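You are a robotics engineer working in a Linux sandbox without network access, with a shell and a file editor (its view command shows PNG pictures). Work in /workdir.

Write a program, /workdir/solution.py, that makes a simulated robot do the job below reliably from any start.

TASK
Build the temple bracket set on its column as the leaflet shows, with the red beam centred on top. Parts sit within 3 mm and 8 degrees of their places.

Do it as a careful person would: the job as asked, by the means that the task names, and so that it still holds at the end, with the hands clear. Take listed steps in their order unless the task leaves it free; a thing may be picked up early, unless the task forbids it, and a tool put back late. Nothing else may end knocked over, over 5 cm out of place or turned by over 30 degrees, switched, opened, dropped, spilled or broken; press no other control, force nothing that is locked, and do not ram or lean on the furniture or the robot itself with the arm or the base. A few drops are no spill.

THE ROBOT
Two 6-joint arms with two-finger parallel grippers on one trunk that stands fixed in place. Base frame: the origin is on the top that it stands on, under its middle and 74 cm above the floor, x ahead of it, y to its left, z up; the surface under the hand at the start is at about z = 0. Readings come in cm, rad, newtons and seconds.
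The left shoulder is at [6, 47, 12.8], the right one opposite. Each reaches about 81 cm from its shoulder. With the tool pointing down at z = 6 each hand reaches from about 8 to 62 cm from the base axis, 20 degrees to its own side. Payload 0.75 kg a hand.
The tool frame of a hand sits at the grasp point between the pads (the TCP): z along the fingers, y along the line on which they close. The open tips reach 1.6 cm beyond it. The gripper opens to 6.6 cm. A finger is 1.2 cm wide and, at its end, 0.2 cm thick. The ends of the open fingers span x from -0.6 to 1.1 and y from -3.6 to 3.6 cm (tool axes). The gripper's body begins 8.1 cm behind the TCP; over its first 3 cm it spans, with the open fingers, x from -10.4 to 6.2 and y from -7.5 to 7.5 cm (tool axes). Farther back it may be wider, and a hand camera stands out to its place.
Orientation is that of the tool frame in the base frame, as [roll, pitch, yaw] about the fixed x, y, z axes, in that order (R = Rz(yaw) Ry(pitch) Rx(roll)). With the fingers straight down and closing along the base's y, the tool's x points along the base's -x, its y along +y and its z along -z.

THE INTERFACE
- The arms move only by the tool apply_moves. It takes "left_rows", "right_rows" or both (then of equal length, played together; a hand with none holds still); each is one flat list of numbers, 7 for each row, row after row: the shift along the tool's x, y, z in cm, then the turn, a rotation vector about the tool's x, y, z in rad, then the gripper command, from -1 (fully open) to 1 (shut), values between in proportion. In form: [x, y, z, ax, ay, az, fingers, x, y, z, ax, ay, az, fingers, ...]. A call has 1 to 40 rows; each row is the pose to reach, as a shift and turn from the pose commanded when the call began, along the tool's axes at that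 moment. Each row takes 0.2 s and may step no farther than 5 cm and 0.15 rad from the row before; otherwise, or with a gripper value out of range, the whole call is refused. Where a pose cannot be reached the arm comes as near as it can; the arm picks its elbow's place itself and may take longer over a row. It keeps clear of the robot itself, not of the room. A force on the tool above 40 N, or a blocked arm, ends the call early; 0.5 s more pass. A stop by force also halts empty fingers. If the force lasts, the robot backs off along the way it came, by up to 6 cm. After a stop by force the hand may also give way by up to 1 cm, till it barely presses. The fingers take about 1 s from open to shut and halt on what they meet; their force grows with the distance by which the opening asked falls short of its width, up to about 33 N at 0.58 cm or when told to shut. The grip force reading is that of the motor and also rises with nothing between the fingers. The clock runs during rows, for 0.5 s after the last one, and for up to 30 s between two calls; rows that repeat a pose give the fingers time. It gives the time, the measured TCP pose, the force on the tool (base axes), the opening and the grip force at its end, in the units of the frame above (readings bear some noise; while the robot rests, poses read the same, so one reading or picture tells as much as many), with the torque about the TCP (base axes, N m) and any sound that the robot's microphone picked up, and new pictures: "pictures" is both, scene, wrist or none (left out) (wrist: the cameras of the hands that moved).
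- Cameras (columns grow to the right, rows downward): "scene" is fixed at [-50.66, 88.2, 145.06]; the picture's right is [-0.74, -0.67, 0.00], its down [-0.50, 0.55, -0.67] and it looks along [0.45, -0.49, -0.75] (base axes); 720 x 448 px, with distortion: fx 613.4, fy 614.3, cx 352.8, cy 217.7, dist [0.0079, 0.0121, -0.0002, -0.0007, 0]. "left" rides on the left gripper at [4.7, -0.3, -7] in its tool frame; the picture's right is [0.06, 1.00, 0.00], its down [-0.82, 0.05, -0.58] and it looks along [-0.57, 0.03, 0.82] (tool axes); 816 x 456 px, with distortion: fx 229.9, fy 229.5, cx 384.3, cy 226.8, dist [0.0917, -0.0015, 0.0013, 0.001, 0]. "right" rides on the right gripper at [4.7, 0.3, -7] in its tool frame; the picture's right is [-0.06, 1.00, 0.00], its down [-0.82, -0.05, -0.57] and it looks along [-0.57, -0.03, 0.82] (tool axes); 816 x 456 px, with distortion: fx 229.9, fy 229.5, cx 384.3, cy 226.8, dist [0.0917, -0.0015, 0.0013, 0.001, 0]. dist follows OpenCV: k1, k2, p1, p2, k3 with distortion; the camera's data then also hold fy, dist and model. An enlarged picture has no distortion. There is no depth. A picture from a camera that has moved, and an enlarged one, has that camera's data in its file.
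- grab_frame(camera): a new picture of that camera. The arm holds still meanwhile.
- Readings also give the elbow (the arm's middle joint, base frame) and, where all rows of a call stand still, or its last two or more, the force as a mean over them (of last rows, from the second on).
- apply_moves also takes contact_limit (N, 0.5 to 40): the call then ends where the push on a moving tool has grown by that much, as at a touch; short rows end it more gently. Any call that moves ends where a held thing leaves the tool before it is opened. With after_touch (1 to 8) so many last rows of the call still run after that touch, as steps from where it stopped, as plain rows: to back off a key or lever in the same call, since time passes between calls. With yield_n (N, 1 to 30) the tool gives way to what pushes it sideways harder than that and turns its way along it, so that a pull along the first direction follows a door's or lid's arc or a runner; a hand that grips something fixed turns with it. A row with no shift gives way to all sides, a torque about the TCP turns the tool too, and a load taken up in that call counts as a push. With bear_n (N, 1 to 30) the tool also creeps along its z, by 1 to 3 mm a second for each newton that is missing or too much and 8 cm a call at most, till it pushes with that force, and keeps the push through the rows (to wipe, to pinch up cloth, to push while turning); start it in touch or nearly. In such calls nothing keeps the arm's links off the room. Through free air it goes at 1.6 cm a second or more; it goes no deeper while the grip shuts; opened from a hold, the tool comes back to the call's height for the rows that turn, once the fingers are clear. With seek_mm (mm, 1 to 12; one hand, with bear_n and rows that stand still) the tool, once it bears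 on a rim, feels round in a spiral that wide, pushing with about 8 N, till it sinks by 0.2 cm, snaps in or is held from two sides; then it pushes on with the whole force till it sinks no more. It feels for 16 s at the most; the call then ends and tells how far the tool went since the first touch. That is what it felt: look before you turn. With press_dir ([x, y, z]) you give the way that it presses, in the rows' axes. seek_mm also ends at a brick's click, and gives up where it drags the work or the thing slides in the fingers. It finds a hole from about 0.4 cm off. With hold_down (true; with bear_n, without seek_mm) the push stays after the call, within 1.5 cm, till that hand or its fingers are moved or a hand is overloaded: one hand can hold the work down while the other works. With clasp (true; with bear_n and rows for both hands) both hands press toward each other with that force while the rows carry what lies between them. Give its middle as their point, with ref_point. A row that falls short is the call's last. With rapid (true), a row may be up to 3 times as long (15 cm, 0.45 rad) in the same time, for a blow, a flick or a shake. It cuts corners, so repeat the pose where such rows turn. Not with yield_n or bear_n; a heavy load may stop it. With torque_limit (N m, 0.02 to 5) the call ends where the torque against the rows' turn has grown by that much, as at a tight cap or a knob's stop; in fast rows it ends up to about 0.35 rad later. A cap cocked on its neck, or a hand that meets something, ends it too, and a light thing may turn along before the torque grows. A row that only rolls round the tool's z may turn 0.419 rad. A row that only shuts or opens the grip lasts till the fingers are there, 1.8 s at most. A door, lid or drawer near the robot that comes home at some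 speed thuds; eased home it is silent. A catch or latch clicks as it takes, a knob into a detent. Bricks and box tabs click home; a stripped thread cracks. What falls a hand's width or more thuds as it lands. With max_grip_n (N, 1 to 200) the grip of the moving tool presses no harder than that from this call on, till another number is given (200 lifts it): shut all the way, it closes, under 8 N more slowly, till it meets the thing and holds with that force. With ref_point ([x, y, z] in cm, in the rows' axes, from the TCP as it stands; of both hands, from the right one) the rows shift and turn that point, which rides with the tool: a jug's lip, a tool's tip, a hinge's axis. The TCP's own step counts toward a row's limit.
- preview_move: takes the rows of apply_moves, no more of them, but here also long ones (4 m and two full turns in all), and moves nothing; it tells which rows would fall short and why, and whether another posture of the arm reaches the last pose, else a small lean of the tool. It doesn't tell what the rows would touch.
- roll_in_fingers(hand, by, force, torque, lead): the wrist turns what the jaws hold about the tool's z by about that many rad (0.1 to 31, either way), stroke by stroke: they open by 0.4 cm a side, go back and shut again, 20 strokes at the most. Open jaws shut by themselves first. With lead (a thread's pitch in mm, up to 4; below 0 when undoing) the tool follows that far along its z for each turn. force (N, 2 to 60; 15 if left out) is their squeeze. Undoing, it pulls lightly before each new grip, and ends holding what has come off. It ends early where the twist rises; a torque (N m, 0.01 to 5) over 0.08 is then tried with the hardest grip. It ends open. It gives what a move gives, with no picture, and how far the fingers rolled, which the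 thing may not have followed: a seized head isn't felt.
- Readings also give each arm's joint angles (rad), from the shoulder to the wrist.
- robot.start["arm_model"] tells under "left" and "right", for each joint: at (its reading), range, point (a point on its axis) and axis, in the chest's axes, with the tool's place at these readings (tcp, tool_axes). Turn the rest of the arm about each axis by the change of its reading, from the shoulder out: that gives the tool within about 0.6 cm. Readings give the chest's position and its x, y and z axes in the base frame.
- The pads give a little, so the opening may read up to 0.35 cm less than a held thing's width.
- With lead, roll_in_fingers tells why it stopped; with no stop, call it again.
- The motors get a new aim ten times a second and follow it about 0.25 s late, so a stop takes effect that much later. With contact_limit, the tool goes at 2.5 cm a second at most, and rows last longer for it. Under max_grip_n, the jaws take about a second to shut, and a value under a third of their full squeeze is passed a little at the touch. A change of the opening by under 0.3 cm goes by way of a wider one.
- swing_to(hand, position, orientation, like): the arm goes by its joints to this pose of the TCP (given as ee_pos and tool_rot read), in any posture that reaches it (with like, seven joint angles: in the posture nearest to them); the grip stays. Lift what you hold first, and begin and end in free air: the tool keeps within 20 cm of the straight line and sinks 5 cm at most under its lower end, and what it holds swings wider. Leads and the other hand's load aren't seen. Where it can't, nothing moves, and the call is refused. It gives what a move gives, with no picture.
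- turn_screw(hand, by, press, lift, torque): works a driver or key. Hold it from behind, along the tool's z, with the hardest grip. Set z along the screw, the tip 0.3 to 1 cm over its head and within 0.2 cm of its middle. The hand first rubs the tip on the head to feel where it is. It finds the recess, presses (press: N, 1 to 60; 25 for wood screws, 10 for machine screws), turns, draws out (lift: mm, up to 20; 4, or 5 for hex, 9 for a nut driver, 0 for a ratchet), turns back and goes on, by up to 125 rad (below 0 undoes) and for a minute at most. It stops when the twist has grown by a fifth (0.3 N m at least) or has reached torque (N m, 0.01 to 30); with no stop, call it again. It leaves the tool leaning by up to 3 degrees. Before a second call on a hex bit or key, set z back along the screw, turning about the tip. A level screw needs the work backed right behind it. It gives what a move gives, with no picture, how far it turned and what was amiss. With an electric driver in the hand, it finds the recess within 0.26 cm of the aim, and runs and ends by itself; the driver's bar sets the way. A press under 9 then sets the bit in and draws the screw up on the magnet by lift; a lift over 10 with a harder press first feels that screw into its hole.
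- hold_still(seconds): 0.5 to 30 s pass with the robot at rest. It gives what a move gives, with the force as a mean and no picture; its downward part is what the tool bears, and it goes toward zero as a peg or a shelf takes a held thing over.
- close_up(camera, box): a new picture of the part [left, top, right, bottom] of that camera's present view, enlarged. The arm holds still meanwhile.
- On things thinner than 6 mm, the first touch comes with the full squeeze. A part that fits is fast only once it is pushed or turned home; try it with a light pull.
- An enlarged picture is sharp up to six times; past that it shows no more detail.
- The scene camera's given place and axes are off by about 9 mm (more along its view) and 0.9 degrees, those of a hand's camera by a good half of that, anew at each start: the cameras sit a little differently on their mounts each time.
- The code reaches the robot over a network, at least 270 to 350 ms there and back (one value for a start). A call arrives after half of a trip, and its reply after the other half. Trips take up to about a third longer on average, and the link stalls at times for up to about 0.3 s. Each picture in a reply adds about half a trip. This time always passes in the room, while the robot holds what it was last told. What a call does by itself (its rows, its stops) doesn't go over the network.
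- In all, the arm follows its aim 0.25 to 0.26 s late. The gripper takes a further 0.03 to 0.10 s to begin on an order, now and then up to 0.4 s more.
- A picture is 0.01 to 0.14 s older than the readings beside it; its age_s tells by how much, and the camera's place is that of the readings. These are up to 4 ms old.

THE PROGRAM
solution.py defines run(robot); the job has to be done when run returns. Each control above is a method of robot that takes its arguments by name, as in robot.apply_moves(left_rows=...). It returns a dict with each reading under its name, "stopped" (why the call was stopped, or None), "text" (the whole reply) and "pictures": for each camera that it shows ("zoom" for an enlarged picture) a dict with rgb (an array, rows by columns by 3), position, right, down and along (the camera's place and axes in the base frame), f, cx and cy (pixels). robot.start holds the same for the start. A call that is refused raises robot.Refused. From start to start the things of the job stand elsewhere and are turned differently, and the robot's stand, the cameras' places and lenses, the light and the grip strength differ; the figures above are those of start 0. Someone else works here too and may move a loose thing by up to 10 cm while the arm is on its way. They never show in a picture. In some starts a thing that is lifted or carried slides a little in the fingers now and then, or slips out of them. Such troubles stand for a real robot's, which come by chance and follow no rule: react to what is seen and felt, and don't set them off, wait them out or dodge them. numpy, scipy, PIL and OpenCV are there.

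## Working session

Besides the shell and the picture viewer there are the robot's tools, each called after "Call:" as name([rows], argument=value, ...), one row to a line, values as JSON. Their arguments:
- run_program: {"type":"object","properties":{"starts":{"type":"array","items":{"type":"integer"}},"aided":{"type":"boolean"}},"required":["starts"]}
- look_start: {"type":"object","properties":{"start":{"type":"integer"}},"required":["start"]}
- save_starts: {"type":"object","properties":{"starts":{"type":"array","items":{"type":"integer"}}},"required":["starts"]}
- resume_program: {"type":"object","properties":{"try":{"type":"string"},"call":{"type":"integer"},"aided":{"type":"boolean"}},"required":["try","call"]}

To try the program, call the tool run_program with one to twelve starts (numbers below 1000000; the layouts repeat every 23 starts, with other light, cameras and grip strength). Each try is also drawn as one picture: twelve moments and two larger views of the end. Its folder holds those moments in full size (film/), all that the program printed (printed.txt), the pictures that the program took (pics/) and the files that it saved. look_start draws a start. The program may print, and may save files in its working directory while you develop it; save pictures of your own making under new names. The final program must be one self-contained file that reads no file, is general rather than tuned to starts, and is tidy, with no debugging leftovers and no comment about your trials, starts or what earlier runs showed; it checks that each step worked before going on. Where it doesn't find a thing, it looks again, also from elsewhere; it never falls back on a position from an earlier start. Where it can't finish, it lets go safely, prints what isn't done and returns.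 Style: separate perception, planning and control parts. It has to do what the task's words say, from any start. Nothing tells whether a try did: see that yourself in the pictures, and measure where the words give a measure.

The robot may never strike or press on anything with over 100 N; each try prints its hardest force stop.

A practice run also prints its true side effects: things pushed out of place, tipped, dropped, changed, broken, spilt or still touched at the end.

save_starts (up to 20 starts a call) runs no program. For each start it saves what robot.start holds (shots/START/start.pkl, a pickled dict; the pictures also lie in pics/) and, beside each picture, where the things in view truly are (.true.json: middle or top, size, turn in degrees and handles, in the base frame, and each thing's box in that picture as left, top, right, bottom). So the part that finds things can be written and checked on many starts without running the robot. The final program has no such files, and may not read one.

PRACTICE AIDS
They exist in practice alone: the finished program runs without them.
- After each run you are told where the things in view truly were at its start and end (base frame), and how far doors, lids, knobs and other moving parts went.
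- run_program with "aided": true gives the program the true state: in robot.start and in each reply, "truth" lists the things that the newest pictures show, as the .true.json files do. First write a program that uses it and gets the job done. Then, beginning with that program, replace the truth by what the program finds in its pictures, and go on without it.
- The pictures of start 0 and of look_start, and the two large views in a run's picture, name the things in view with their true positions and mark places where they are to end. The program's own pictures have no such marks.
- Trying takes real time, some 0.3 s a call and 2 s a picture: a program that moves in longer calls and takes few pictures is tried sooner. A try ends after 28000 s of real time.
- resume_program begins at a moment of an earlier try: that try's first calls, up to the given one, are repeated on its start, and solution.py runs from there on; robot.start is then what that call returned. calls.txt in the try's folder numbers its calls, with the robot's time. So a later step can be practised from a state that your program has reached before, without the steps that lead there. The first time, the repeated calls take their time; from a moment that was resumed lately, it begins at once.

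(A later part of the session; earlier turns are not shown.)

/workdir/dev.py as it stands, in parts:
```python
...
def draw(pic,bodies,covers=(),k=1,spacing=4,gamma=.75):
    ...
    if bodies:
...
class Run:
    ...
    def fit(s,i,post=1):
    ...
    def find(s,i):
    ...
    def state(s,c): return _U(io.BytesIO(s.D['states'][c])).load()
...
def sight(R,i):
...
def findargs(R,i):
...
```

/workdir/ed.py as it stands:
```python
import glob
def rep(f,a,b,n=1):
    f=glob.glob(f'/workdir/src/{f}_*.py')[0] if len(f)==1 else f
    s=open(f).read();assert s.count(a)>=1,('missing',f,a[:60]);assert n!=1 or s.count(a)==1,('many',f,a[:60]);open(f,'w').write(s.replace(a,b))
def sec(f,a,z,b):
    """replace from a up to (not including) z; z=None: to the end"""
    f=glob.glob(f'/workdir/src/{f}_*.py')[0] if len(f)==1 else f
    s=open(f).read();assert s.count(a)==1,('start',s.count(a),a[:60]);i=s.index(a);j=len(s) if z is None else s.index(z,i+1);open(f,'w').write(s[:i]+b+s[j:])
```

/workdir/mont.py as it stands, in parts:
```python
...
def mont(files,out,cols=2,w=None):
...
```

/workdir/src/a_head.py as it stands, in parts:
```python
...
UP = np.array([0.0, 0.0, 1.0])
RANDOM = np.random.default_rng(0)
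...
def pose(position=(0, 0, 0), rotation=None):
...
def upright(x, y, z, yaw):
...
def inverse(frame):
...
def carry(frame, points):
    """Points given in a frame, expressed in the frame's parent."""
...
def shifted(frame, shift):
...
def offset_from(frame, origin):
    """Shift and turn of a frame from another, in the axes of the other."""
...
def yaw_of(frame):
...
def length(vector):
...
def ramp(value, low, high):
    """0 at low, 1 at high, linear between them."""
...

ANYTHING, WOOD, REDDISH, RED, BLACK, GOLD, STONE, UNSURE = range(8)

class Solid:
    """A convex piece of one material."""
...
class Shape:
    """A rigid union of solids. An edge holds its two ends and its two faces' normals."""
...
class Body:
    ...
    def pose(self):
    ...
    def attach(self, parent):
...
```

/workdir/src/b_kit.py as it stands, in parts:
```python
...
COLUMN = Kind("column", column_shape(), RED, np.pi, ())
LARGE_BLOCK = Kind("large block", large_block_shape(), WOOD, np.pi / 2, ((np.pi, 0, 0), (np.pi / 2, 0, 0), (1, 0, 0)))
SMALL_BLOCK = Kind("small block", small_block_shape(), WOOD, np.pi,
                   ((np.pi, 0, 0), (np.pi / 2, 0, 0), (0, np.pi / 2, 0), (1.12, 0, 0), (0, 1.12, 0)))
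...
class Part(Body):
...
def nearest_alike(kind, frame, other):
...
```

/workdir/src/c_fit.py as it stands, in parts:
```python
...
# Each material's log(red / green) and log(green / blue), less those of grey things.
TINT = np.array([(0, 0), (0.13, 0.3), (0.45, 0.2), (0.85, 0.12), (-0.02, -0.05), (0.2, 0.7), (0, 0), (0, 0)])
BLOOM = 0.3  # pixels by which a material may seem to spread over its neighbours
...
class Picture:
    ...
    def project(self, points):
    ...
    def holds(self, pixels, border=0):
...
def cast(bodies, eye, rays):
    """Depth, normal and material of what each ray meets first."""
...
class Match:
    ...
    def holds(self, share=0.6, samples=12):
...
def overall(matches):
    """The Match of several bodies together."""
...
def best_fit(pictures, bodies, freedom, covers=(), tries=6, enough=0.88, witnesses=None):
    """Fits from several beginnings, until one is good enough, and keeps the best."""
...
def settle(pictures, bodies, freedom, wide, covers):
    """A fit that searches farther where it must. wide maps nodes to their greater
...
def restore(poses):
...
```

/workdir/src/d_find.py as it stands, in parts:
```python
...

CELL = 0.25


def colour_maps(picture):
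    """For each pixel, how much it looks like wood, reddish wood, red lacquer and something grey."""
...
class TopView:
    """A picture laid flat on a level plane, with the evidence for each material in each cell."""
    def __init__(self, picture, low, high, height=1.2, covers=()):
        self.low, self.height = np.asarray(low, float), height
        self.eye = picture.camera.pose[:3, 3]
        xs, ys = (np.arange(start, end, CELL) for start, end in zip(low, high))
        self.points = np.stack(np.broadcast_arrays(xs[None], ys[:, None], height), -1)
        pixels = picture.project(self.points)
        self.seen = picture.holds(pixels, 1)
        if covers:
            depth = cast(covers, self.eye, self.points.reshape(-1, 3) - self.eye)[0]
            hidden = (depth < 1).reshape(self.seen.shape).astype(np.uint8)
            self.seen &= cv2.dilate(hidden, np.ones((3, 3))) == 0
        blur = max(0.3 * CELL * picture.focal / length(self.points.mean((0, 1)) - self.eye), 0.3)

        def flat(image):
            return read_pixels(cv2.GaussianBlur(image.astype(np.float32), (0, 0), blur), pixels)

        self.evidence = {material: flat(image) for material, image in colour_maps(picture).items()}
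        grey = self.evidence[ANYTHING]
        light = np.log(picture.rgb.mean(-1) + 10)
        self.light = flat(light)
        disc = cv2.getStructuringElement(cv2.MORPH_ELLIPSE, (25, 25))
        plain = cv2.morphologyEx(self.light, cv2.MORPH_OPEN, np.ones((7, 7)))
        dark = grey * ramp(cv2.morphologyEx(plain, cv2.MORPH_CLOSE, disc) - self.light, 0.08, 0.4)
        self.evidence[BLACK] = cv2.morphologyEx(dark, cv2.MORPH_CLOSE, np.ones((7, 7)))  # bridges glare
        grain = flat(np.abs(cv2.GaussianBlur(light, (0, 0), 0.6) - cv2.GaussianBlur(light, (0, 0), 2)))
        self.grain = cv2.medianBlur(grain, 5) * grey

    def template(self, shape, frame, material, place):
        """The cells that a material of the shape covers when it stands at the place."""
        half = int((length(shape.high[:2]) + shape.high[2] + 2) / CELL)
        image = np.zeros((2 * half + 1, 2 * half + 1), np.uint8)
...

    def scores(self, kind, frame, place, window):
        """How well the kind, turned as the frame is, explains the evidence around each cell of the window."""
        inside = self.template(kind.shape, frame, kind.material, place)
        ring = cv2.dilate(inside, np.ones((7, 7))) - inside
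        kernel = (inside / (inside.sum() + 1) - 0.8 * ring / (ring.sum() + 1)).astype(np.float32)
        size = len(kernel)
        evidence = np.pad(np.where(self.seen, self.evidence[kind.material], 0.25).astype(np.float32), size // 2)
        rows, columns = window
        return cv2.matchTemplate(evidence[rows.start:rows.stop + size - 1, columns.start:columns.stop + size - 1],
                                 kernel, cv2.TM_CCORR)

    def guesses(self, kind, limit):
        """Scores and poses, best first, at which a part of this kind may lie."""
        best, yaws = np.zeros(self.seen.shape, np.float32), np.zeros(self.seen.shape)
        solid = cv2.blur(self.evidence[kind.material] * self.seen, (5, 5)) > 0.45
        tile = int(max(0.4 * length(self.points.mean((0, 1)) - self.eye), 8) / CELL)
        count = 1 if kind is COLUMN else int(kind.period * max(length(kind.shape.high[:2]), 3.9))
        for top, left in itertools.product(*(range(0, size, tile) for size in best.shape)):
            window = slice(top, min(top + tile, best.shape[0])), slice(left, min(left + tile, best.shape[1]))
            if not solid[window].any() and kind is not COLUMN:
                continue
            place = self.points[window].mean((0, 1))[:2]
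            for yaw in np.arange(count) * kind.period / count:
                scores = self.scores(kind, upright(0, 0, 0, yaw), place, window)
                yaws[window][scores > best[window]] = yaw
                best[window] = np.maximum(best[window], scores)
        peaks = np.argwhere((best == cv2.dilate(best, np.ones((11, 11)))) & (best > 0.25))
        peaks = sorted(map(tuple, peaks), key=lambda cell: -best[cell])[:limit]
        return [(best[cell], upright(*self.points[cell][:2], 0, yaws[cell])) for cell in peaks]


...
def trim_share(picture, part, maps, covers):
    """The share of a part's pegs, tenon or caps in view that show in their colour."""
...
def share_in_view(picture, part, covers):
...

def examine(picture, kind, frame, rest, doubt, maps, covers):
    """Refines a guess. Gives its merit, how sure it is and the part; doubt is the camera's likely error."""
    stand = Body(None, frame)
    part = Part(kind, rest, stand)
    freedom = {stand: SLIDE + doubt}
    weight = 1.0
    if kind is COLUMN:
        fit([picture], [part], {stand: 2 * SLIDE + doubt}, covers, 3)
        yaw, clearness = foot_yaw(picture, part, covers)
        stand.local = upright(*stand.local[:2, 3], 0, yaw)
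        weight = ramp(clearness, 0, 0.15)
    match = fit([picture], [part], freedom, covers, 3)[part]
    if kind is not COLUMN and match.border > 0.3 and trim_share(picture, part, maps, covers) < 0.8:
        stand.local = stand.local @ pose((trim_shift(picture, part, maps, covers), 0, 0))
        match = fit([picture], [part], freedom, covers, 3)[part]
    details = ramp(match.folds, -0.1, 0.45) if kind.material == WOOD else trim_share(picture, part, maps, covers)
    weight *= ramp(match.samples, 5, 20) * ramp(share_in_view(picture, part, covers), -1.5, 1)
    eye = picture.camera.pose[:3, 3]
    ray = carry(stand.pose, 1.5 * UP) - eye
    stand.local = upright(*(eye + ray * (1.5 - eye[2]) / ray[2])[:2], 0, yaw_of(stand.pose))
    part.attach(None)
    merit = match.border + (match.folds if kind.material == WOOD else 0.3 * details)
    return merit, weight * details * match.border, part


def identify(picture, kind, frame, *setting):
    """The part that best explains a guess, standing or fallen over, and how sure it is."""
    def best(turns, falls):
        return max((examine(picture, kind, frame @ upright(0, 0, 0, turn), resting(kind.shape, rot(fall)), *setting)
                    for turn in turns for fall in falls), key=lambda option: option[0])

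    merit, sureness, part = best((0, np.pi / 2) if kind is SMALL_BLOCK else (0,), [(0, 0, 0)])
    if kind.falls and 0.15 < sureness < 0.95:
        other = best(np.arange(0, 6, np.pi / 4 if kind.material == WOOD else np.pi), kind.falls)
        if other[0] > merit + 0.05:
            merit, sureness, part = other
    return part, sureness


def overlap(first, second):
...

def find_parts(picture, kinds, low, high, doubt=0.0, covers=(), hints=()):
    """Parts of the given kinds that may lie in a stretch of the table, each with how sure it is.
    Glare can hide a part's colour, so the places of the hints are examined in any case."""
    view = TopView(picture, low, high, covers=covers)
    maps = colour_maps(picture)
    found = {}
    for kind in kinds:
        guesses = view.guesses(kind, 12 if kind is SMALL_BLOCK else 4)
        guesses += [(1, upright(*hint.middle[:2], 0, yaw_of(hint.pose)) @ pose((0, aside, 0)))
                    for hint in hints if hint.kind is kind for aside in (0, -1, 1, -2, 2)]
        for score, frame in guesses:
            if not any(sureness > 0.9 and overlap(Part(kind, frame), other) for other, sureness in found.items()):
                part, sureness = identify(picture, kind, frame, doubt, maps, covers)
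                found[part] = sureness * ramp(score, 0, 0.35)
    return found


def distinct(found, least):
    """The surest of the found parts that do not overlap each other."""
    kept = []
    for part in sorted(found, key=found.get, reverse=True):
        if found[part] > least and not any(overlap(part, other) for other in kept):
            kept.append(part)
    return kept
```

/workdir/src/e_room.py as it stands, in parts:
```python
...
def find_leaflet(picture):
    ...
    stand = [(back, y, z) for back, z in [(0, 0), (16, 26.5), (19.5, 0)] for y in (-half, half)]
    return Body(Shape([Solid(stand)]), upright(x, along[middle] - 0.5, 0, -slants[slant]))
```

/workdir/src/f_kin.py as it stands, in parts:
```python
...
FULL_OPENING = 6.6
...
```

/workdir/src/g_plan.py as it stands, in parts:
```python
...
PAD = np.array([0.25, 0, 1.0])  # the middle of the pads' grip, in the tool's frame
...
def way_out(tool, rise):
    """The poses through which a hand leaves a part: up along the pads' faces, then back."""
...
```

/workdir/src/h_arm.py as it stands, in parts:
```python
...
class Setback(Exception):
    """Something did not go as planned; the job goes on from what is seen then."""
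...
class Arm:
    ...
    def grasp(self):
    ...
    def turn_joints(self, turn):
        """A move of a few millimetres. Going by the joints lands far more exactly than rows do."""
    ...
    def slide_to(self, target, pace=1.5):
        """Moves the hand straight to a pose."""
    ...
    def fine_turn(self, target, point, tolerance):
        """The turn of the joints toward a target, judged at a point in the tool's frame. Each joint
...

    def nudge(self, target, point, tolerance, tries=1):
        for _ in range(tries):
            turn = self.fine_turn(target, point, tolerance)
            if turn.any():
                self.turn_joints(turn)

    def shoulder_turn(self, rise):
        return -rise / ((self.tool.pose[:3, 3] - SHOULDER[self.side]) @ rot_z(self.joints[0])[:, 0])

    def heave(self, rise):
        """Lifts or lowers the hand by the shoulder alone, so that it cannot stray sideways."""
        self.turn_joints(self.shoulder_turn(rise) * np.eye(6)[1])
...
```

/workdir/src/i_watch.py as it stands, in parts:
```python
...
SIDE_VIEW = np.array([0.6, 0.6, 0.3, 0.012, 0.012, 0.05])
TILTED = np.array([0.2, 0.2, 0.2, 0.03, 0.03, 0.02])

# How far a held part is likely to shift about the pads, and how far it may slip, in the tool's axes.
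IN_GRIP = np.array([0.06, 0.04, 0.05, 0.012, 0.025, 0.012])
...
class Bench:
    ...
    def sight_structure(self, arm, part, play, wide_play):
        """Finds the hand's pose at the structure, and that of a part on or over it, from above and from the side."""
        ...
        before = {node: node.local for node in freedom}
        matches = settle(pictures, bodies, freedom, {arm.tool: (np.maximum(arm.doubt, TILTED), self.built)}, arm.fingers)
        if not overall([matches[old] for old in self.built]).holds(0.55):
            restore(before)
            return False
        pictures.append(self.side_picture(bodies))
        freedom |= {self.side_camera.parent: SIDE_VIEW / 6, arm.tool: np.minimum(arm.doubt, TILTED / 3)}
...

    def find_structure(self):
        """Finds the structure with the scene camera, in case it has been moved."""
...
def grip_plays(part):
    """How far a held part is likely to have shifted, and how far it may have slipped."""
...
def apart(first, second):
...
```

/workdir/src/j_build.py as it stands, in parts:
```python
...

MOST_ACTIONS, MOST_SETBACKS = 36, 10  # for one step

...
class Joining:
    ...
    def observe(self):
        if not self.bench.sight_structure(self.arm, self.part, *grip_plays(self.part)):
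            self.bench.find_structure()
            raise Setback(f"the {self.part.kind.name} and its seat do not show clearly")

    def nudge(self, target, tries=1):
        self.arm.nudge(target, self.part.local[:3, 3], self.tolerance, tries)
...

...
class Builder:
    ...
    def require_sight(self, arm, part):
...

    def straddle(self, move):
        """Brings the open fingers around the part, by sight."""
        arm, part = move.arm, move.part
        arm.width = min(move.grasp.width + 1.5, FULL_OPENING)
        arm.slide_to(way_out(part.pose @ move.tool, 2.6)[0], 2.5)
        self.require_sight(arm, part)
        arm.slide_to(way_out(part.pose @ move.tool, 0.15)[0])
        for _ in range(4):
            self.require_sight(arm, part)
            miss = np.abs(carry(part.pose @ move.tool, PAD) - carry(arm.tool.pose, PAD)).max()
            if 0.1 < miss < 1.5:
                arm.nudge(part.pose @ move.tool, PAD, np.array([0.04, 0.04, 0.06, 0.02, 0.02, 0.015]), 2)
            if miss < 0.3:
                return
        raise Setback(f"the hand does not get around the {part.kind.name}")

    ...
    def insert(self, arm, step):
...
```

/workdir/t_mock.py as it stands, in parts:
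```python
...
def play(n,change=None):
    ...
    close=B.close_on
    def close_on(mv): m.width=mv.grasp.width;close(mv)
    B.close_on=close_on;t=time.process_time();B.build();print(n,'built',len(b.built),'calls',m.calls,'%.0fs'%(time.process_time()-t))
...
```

View /workdir/v/a.png

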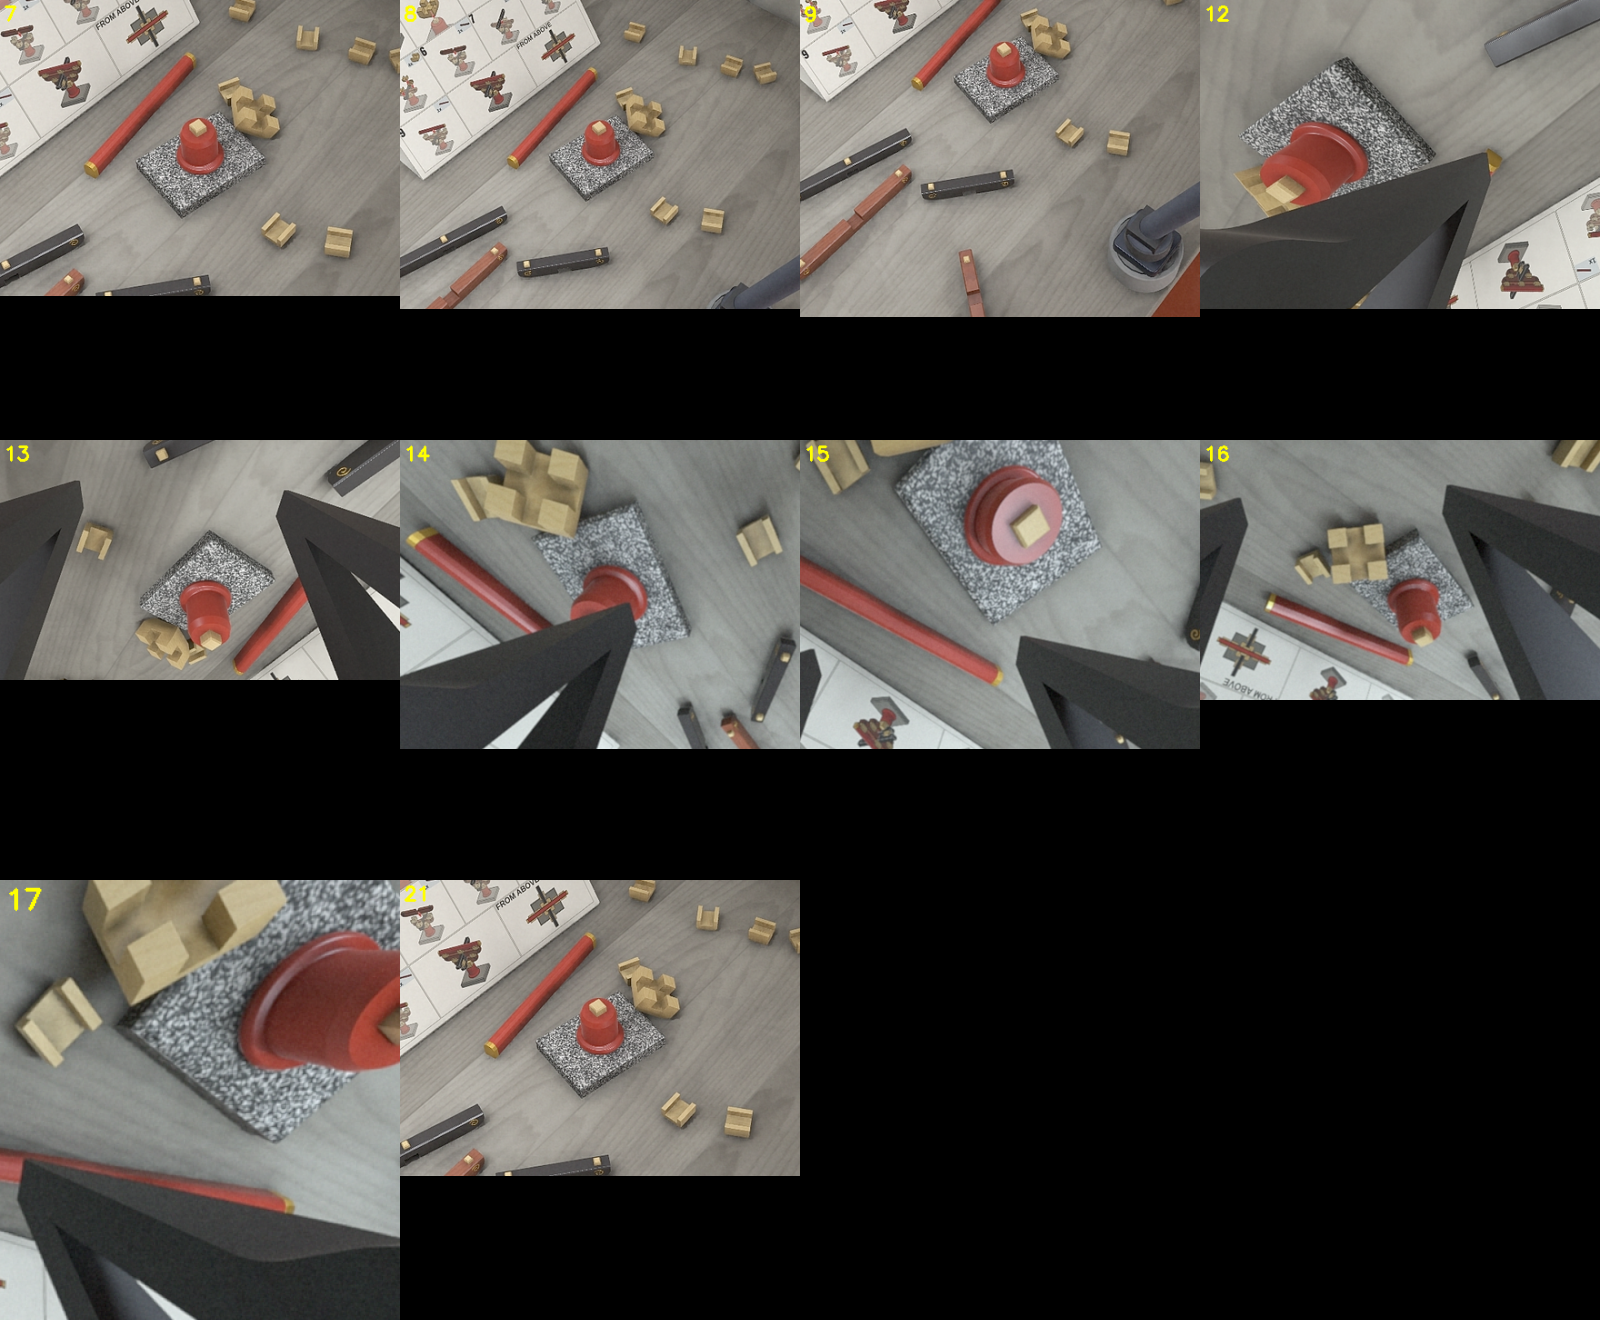

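```bash
cd /workdir; cat > /tmp/e.py <<'E'
import sys;sys.path.insert(0,'/workdir')
from ed import *
sec('h','    def nudge(','    def shoulder_turn','''    def nudge(self, target, point, tolerance, tries=1):
        """Closes in on a target. Joints swing in arcs, so a longer way is gone in pieces."""
        for _ in range(tries + 12):
            turn = self.fine_turn(target, point, tolerance)
            if not tries or not turn.any():
                break
            pieces = np.ceil(np.abs(turn).max() / 0.07)
            self.turn_joints(turn / pieces)
            tries -= pieces == 1

''')
sec('j','    def straddle(','    def close_on','''    def straddle(self, move):
        """Brings the open fingers around the part, by sight. If one lands on it, they rise again."""
        arm, part = move.arm, move.part
        arm.width = min(move.grasp.width + 1.5, FULL_OPENING)
        for _ in range(3):
            arm.slide_to(way_out(part.pose @ move.tool, 2.8)[0], 2.5)
            self.require_sight(arm, part)
            for rise in (2.4, 0.1):
                arm.nudge(way_out(part.pose @ move.tool, rise)[0], PAD, STRADDLING, 2)
            self.require_sight(arm, part)
            if np.abs(carry(part.pose @ move.tool, PAD) - carry(arm.tool.pose, PAD)).max() < 0.5:
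                return arm.nudge(part.pose @ move.tool, PAD, STRADDLING, 2)
        raise Setback(f"the hand does not get around the {part.kind.name}")

''')
rep('j','MOST_ACTIONS, MOST_SETBACKS =','STRADDLING = np.array([0.04, 0.04, 0.06, 0.02, 0.02, 0.015])  # how closely the pads are steered\nMOST_ACTIONS, MOST_SETBACKS =')
rep('j','''        if not self.bench.sight_structure(self.arm, self.part, *grip_plays(self.part)):
            self.bench.find_structure()
            raise Setback(f"the {self.part.kind.name} and its seat do not show clearly")
''','''        if not self.bench.sight_structure(self.arm, self.part, *grip_plays(self.part)):
            raise Setback(f"the {self.part.kind.name} and its seat do not show clearly")
''')
rep('i','''        matches = settle(pictures, bodies, freedom, {arm.tool: (np.maximum(arm.doubt, TILTED), self.built)}, arm.fingers)
        if not overall([matches[old] for old in self.built]).holds(0.55):
            restore(before)
            return False
''','''        for doubt in (np.maximum(arm.doubt, TILTED), ASTRAY, ASTRAY):
            matches = settle(pictures, bodies, freedom, {arm.tool: (doubt, self.built)}, arm.fingers)
            if overall([matches[old] for old in self.built]).holds(0.55):
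                break
            restore(before)
        else:
            self.find_structure()
            return False
''')
rep('i','TILTED = np.array([0.2, 0.2, 0.2, 0.03, 0.03, 0.02])\n','TILTED = np.array([0.2, 0.2, 0.2, 0.03, 0.03, 0.02])\nASTRAY = np.array([0.6, 0.6, 0.3, 0.02, 0.02, 0.02])\n')

# ---- finding
rep('d','''        self.seen = picture.holds(pixels, 1)
        if covers:
            depth = cast(covers, self.eye, self.points.reshape(-1, 3) - self.eye)[0]
            hidden = (depth < 1).reshape(self.seen.shape).astype(np.uint8)
            self.seen &= cv2.dilate(hidden, np.ones((3, 3))) == 0
        blur =''','''        depth, _, cover = cast(covers, self.eye, self.points.reshape(-1, 3) - self.eye)
        blur =''')
rep('d','''        self.evidence = {material: flat(image)''','''        def clear_of(cells):
            cells = cv2.dilate(cells.reshape(pixels.shape[:2]).astype(np.uint8), np.ones((3, 3)))
            return picture.holds(pixels, 1) & (cells == 0)

        self.seen = clear_of(depth < 1)
        self.evidence = {material: flat(image)''')
rep('d','''        self.grain = cv2.medianBlur(grain, 5) * grey
''','''        self.grain = cv2.medianBlur(grain, 5) * grey
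        for material, alikes in LOOKALIKES.items():
            shown = np.maximum(self.evidence[material], 0.25 * ~self.seen)
            self.evidence[material] = np.where(clear_of(np.isin(cover, alikes)), shown, 0.25).astype(np.float32)
''')
rep('d','CELL = 0.25\n','''CELL = 0.25
LOOKALIKES = {WOOD: (WOOD, GOLD, PRINT), REDDISH: (REDDISH, RED, PRINT), RED: (RED, REDDISH, PRINT),
              BLACK: (BLACK, STONE, UNSURE, PRINT)}
''')
rep('a','STONE, UNSURE = range(8)','STONE, PRINT, UNSURE = range(9)')
rep('c','(0.2, 0.7), (0, 0), (0, 0)])','(0.2, 0.7)] + 3 * [(0, 0)])')
rep('e','Shape([Solid(stand)])','Shape([Solid(stand, PRINT)])')
rep('d','np.pad(np.where(self.seen, self.evidence[kind.material], 0.25).astype(np.float32), size // 2)','np.pad(self.evidence[kind.material], size // 2)')
rep('d','self.evidence[kind.material] * self.seen, (5, 5))','self.evidence[kind.material], (5, 5))')
E
python3 /tmp/e.py; python3 - <<'E'
from dev import *
R=Run('025_start34')
for i,(c,n,_) in enumerate(R.D['sights']):
    if n==64: print(i)
E
```

```text
21
```

```bash
cd /workdir; cat > /tmp/e.py <<'E'
import sys;sys.path.insert(0,'/workdir')
from ed import *
rep('d','if kind.falls and 0.15 < sureness < 0.95:','if kind.falls and merit > 0.35 and sureness < 0.95:')
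rep('d','''def examine(''','''def appraise(picture, part, match, maps, covers):
    """A fitted part's merit beside other poses of its kind, and how sure it is."""
    details = ramp(match.folds, -0.1, 0.45) if part.kind.material == WOOD else trim_share(picture, part, maps, covers)
    shown = ramp(match.samples, 5, 20) * ramp(share_in_view(picture, part, covers), -1.5, 1)
    return match.border + (match.folds if part.kind.material == WOOD else 0.3 * details), shown * details * match.border


def examine(''')
sec('d','''    details = ramp(match.folds, -0.1, 0.45) if kind.material''','def identify','''    merit, sureness = appraise(picture, part, match, maps, covers)
    eye = picture.camera.pose[:3, 3]
    ray = carry(stand.pose, 1.5 * UP) - eye
    stand.local = upright(*(eye + ray * (1.5 - eye[2]) / ray[2])[:2], 0, yaw_of(stand.pose))
    part.attach(None)
    return merit, weight * sureness, part


''')
sec('d','def find_parts(','def distinct','''def find_parts(picture, kinds, low, high, doubt=0.0, covers=(), hints=()):
    """Parts of the given kinds that may lie in a stretch of the table, each with how sure it is.
    Glare can hide a part's colour, so the poses of the hints are examined in any case."""
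    view = TopView(picture, low, high, covers=covers)
    setting = doubt, colour_maps(picture), covers
    found = {}
    for hint, aside in itertools.product(hints, (0, -1, 1, -2, 2)):
        frame = upright(*hint.middle[:2], 0, yaw_of(hint.pose))
        _, sureness, part = examine(picture, hint.kind, frame @ pose((0, aside, 0)), inverse(frame) @ hint.pose, *setting)
        found[part] = sureness
    for kind in kinds:
        for score, frame in view.guesses(kind, 12 if kind is SMALL_BLOCK else 4):
            if not any(sureness > 0.9 and overlap(Part(kind, frame), other) for other, sureness in found.items()):
                part, sureness = identify(picture, kind, frame, *setting)
                found[part] = max(sureness * ramp(score, 0, 0.35), 0.5 * score)
    return found


def tumbled(kind, frame, view, count):
    """Random poses near a guess in which a part may have come to lie against or on top of others."""
    if kind.material == WOOD:
        rotations = Rotation.from_quat(RANDOM.normal(size=(count, 4)))
    else:
        angles = np.c_[RANDOM.normal(0, (0.06, 0.2), (count, 2)), RANDOM.uniform(-np.pi, np.pi, count)]
        rotations = Rotation.from_euler("ZYX", angles + (yaw_of(frame), 0, 0))
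    rays = carry(frame, RANDOM.normal((0, 0, view.height), (0.2 * kind.shape.high[0], 0.5, 0), (count, 3))) - view.eye
    heights = view.height + RANDOM.uniform(-1.5, 2.5, (count, 1))
    middles = view.eye + rays * (heights - view.eye[2]) / rays[:, 2:]
    return [pose(middle, rotation) @ pose(-(kind.shape.low + kind.shape.high) / 2)
            for middle, rotation in zip(middles, rotations.as_matrix())]


def find_askew(picture, kind, centre, covers):
    """Parts of a kind, turned any way, that may lie around a point, each with how sure it is."""
    view = TopView(picture, centre[:2] - 14, centre[:2] + 14, centre[2], covers)
    maps, found = colour_maps(picture), {}

    def refine(part, scatter):
        sigma = np.r_[0.1 * kind.shape.high[0] + 0.2, 0.4, 0.4, 0.2, [0.4 / max(kind.shape.high[0], 2)] * 2]
        part = Part(kind, part.local)
        match = fit([picture], [part], {part: sigma}, covers, scatter=scatter)[part]
        merit, sureness = appraise(picture, part, match, maps, covers)
        return merit * ramp(match.samples, 0, 20) + view.score(part), sureness, part

    for _, frame in view.guesses(kind, 2):
        parts = sorted((Part(kind, local) for local in tumbled(kind, frame, view, 6000)), key=view.score)
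        options = [refine(part, 0) for part in parts[-200:]]
        for count, tries in ((30, 2), (10, 4), (4, 6)):
            options = sorted(options, key=lambda option: option[0])[-count:]
            options += [refine(part, attempt > 0) for _, _, part in options for attempt in range(tries)]
        _, sureness, part = max(options, key=lambda option: option[0])
        found[part] = sureness
    return found


''')
rep('d','''    def scores(self, kind, frame, place, window):''','''    def score(self, part):
        """How well a part explains the evidence."""
        ray = part.middle - self.eye
        place = (self.eye + ray * (self.height - self.eye[2]) / ray[2])[:2]
        row, column = np.clip((place - self.low)[::-1] / CELL, 0, np.array(self.seen.shape) - 1).astype(int)
        place = self.points[row, column] * (1, 1, 0)
        window = slice(row, row + 1), slice(column, column + 1)
        return self.scores(part.kind, shifted(part.pose, -place), place[:2], window).item()

    def scores(self, kind, frame, place, window):''')
E
python3 /tmp/e.py; cat > t_askew.py <<'E'
from dev import *
R=Run('024_start5');ims=[]
B=R.state(max(R.D['states']));b=B.bench
for i in (8,13,14,16):
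    d=findargs(R,i);pic=d['picture'];t=time.time()
    cov=list(d['covers'])+b.loose
    known=[c for c in cov if isinstance(c,Part)]
    node=pic.camera.parent or pic.camera
    if pic.camera.parent: print(overall(best_fit([pic],known,{node:np.repeat([.6,.03],3)},cov[:2],8).values()))
    c=b.built[0].pose[:3,3]+(0,-4,2.5)
    f=find_askew(pic,LARGE_BLOCK,c,cov)
    print(i,[(p.middle,p.pose[:3,2],round(np.degrees(yaw_of(p.pose))%90),round(s,2)) for p,s in f.items()],round(time.time()-t))
    im=draw(pic,list(f),cov);x0,y0=np.maximum(pic.project(c).astype(int)-(200,150),0);ims.append(im[y0:y0+300,x0:x0+400].copy())
mont(ims,'v/a.png',4,400)
E
export OMP_NUM_THREADS=1 OPENBLAS_NUM_THREADS=1; python3 t_askew.py
```

```text
8 [(array([ 34.5 , -20.67,   1.84]), array([-0.39, -0.41,  0.82]), 46, np.float64(0.92))] 7
Match(samples=np.int64(445), border=np.float64(0.801386431051415), folds=np.float64(0.25291707014684345))
13 [(array([ 33.58, -19.36,   3.15]), array([-0.4 , -0.42,  0.81]), 46, np.float64(0.97))] 7
Match(samples=np.int64(510), border=np.float64(0.8075881786167163), folds=np.float64(0.3238682547928353))
14 [(array([ 33.87, -20.08,   2.76]), array([-0.39, -0.42,  0.82]), 47, np.float64(1.0))] 8
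Match(samples=np.int64(364), border=np.float64(0.7307203530573196), folds=np.float64(0.2940648233516938))
16 [(array([ 33.99, -19.98,   2.64]), array([-0.42, -0.42,  0.8 ]), 46, np.float64(1.0))] 7
```

```bash
cd /workdir; export OMP_NUM_THREADS=1 OPENBLAS_NUM_THREADS=1; cat > t_askew2.py <<'E'
from dev import *
import collections
cnt=collections.Counter()
for name in sys.argv[1:]:
  R=Run(name)
  for i in range(4,min(len(R.D['pics']),22)):
    d=findargs(R,i);pic=d['picture'];r=dict(R.find(i)[2])
    if pic.name=='scene': continue
    P=distinct(r,.7)
    for p in P:
        if p.kind is COLUMN or r[p]<.85 or share_in_view(pic,p,d['covers'])<1 or cnt[name,p.kind]>=(3 if p.kind is SMALL_BLOCK else 1) or length(p.middle-pic.camera.pose[:3,3])>33: continue
        cnt[name,p.kind]+=1;t=time.time()
        f=find_askew(pic,p.kind,p.middle+(1,1,1),list(d['covers'])+[q for q in P if q is not p])
        if not f: print(name,i,p.kind.name,'none');continue
        q=min(f,key=lambda q:apart(q,p)-3*f[q]);o=offset_from(nearest_alike(p.kind,q.pose,p.pose),p.pose)
        print(name[4:],i,p.kind.name,o[:3].round(1),np.degrees(o[3:]).round(),[round(float(s),2) for s in f.values()],round(time.time()-t),flush=True)
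E
python3 t_askew2.py 025_start27 025_start35 > o1.txt & python3 t_askew2.py 025_start31 025_start29 > o2.txt; wait; cat o1.txt o2.txt
```

```text
start27 4 large block [ 0.4  0.2 -0.7] [-1.  2.  0.] [1.0] 6
start27 4 small block [-0.2  0.2  0.6] [-2. -2.  0.] [1.0] 5
start27 7 long reddish arm [-0.2  0.1 -0.3] [ 6.  2. -0.] [0.95, 0.95] 18
start27 9 long black arm [-0.  0.  0.] [ 1. -0.  0.] [0.95, 0.44] 17
start27 10 small block [-0.  0. -0.] [ 0.  1. -0.] [1.0] 5
start27 11 small block [ 0.  -0.2  0.3] [-7.  2. -0.] [1.0, 0.91] 10
start27 13 red beam [-0.  0. -0.] [ 0. -0. -0.] [1.0] 10
start27 20 short black arm [0.3 0.  0.5] [ 2. -2. -0.] [1.0] 8
start35 5 long reddish arm [-0.   0.2  0.3] [ 3. -0.  0.] [0.99] 11
start35 7 short black arm [-0.   0.1 -0.1] [3. 1. 0.] [0.97, 0.45] 16
start35 8 small block [-0.2 -0.2  0.9] [-8. 21. -2.] [0.92, 0.79] 9
start35 9 small block [ 0.1 -0.2 -0.3] [-1. -1.  0.] [1.0] 5
start35 9 small block [-0.   0.  -0.3] [-2.  0.  0.] [0.97] 5
start35 9 long black arm [-1.7  0.4  2.1] [-10.   6.  -0.] [0.91, 0.39] 18
start35 10 large block [-0. -0. -0.] [-1.  1. -0.] [1.0] 8
start35 11 red beam [-0.2  0.1 -0.4] [ 3. -1.  0.] [1.0, 1.0] 18
start35 19 short reddish arm [-0.1  0.  -0.1] [-2.  0.  0.] [0.93] 7
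start31 6 long reddish arm [-0.1 -0.  -0.2] [1. 1. 0.] [0.99] 9
start31 8 short reddish arm [ 0.1 -0.   0.1] [ 0. -1. -0.] [0.98, 0.98] 14
start31 9 small block [-0.  -0.4  0.4] [-13.  -0.  -0.] [1.0] 4
start31 9 large block [-0.1  0.   0.3] [-0. -1. -0.] [0.95, 0.34] 13
start31 10 small block [ 0.1 -0.2  0.4] [-8.  1.  0.] [1.0, 0.84] 9
start31 11 small block [-0.4  0.  -0. ] [ 1. 22.  0.] [0.96, 0.27] 10
start31 13 red beam [-0.1 -0.4 -0.3] [-11.  -2.   0.] [1.0, 1.0] 20
start31 20 short black arm [-0.1 -0.1 -0.2] [ 2.  1. -0.] [0.93, 0.68] 15
start29 4 small block [-0.1  0.  -0. ] [ 1.  5. -1.] [1.0, 0.94] 10
start29 5 short reddish arm [-0.  -0.  -0.1] [-2. -1.  0.] [0.97, 0.96] 15
start29 7 small block [ 0.  -0.1  0.1] [-1.  0. -0.] [1.0, 0.46] 10
start29 7 small block [-0.2  0.1 -0.2] [-1.  1.  0.] [1.0, 0.61] 9
start29 9 large block [-0.1  0.   0.2] [ 1. -1.  0.] [1.0] 7
start29 12 red beam [-0.1 -0.4 -0.1] [-20.   1.   0.] [0.99, 0.98] 18
```

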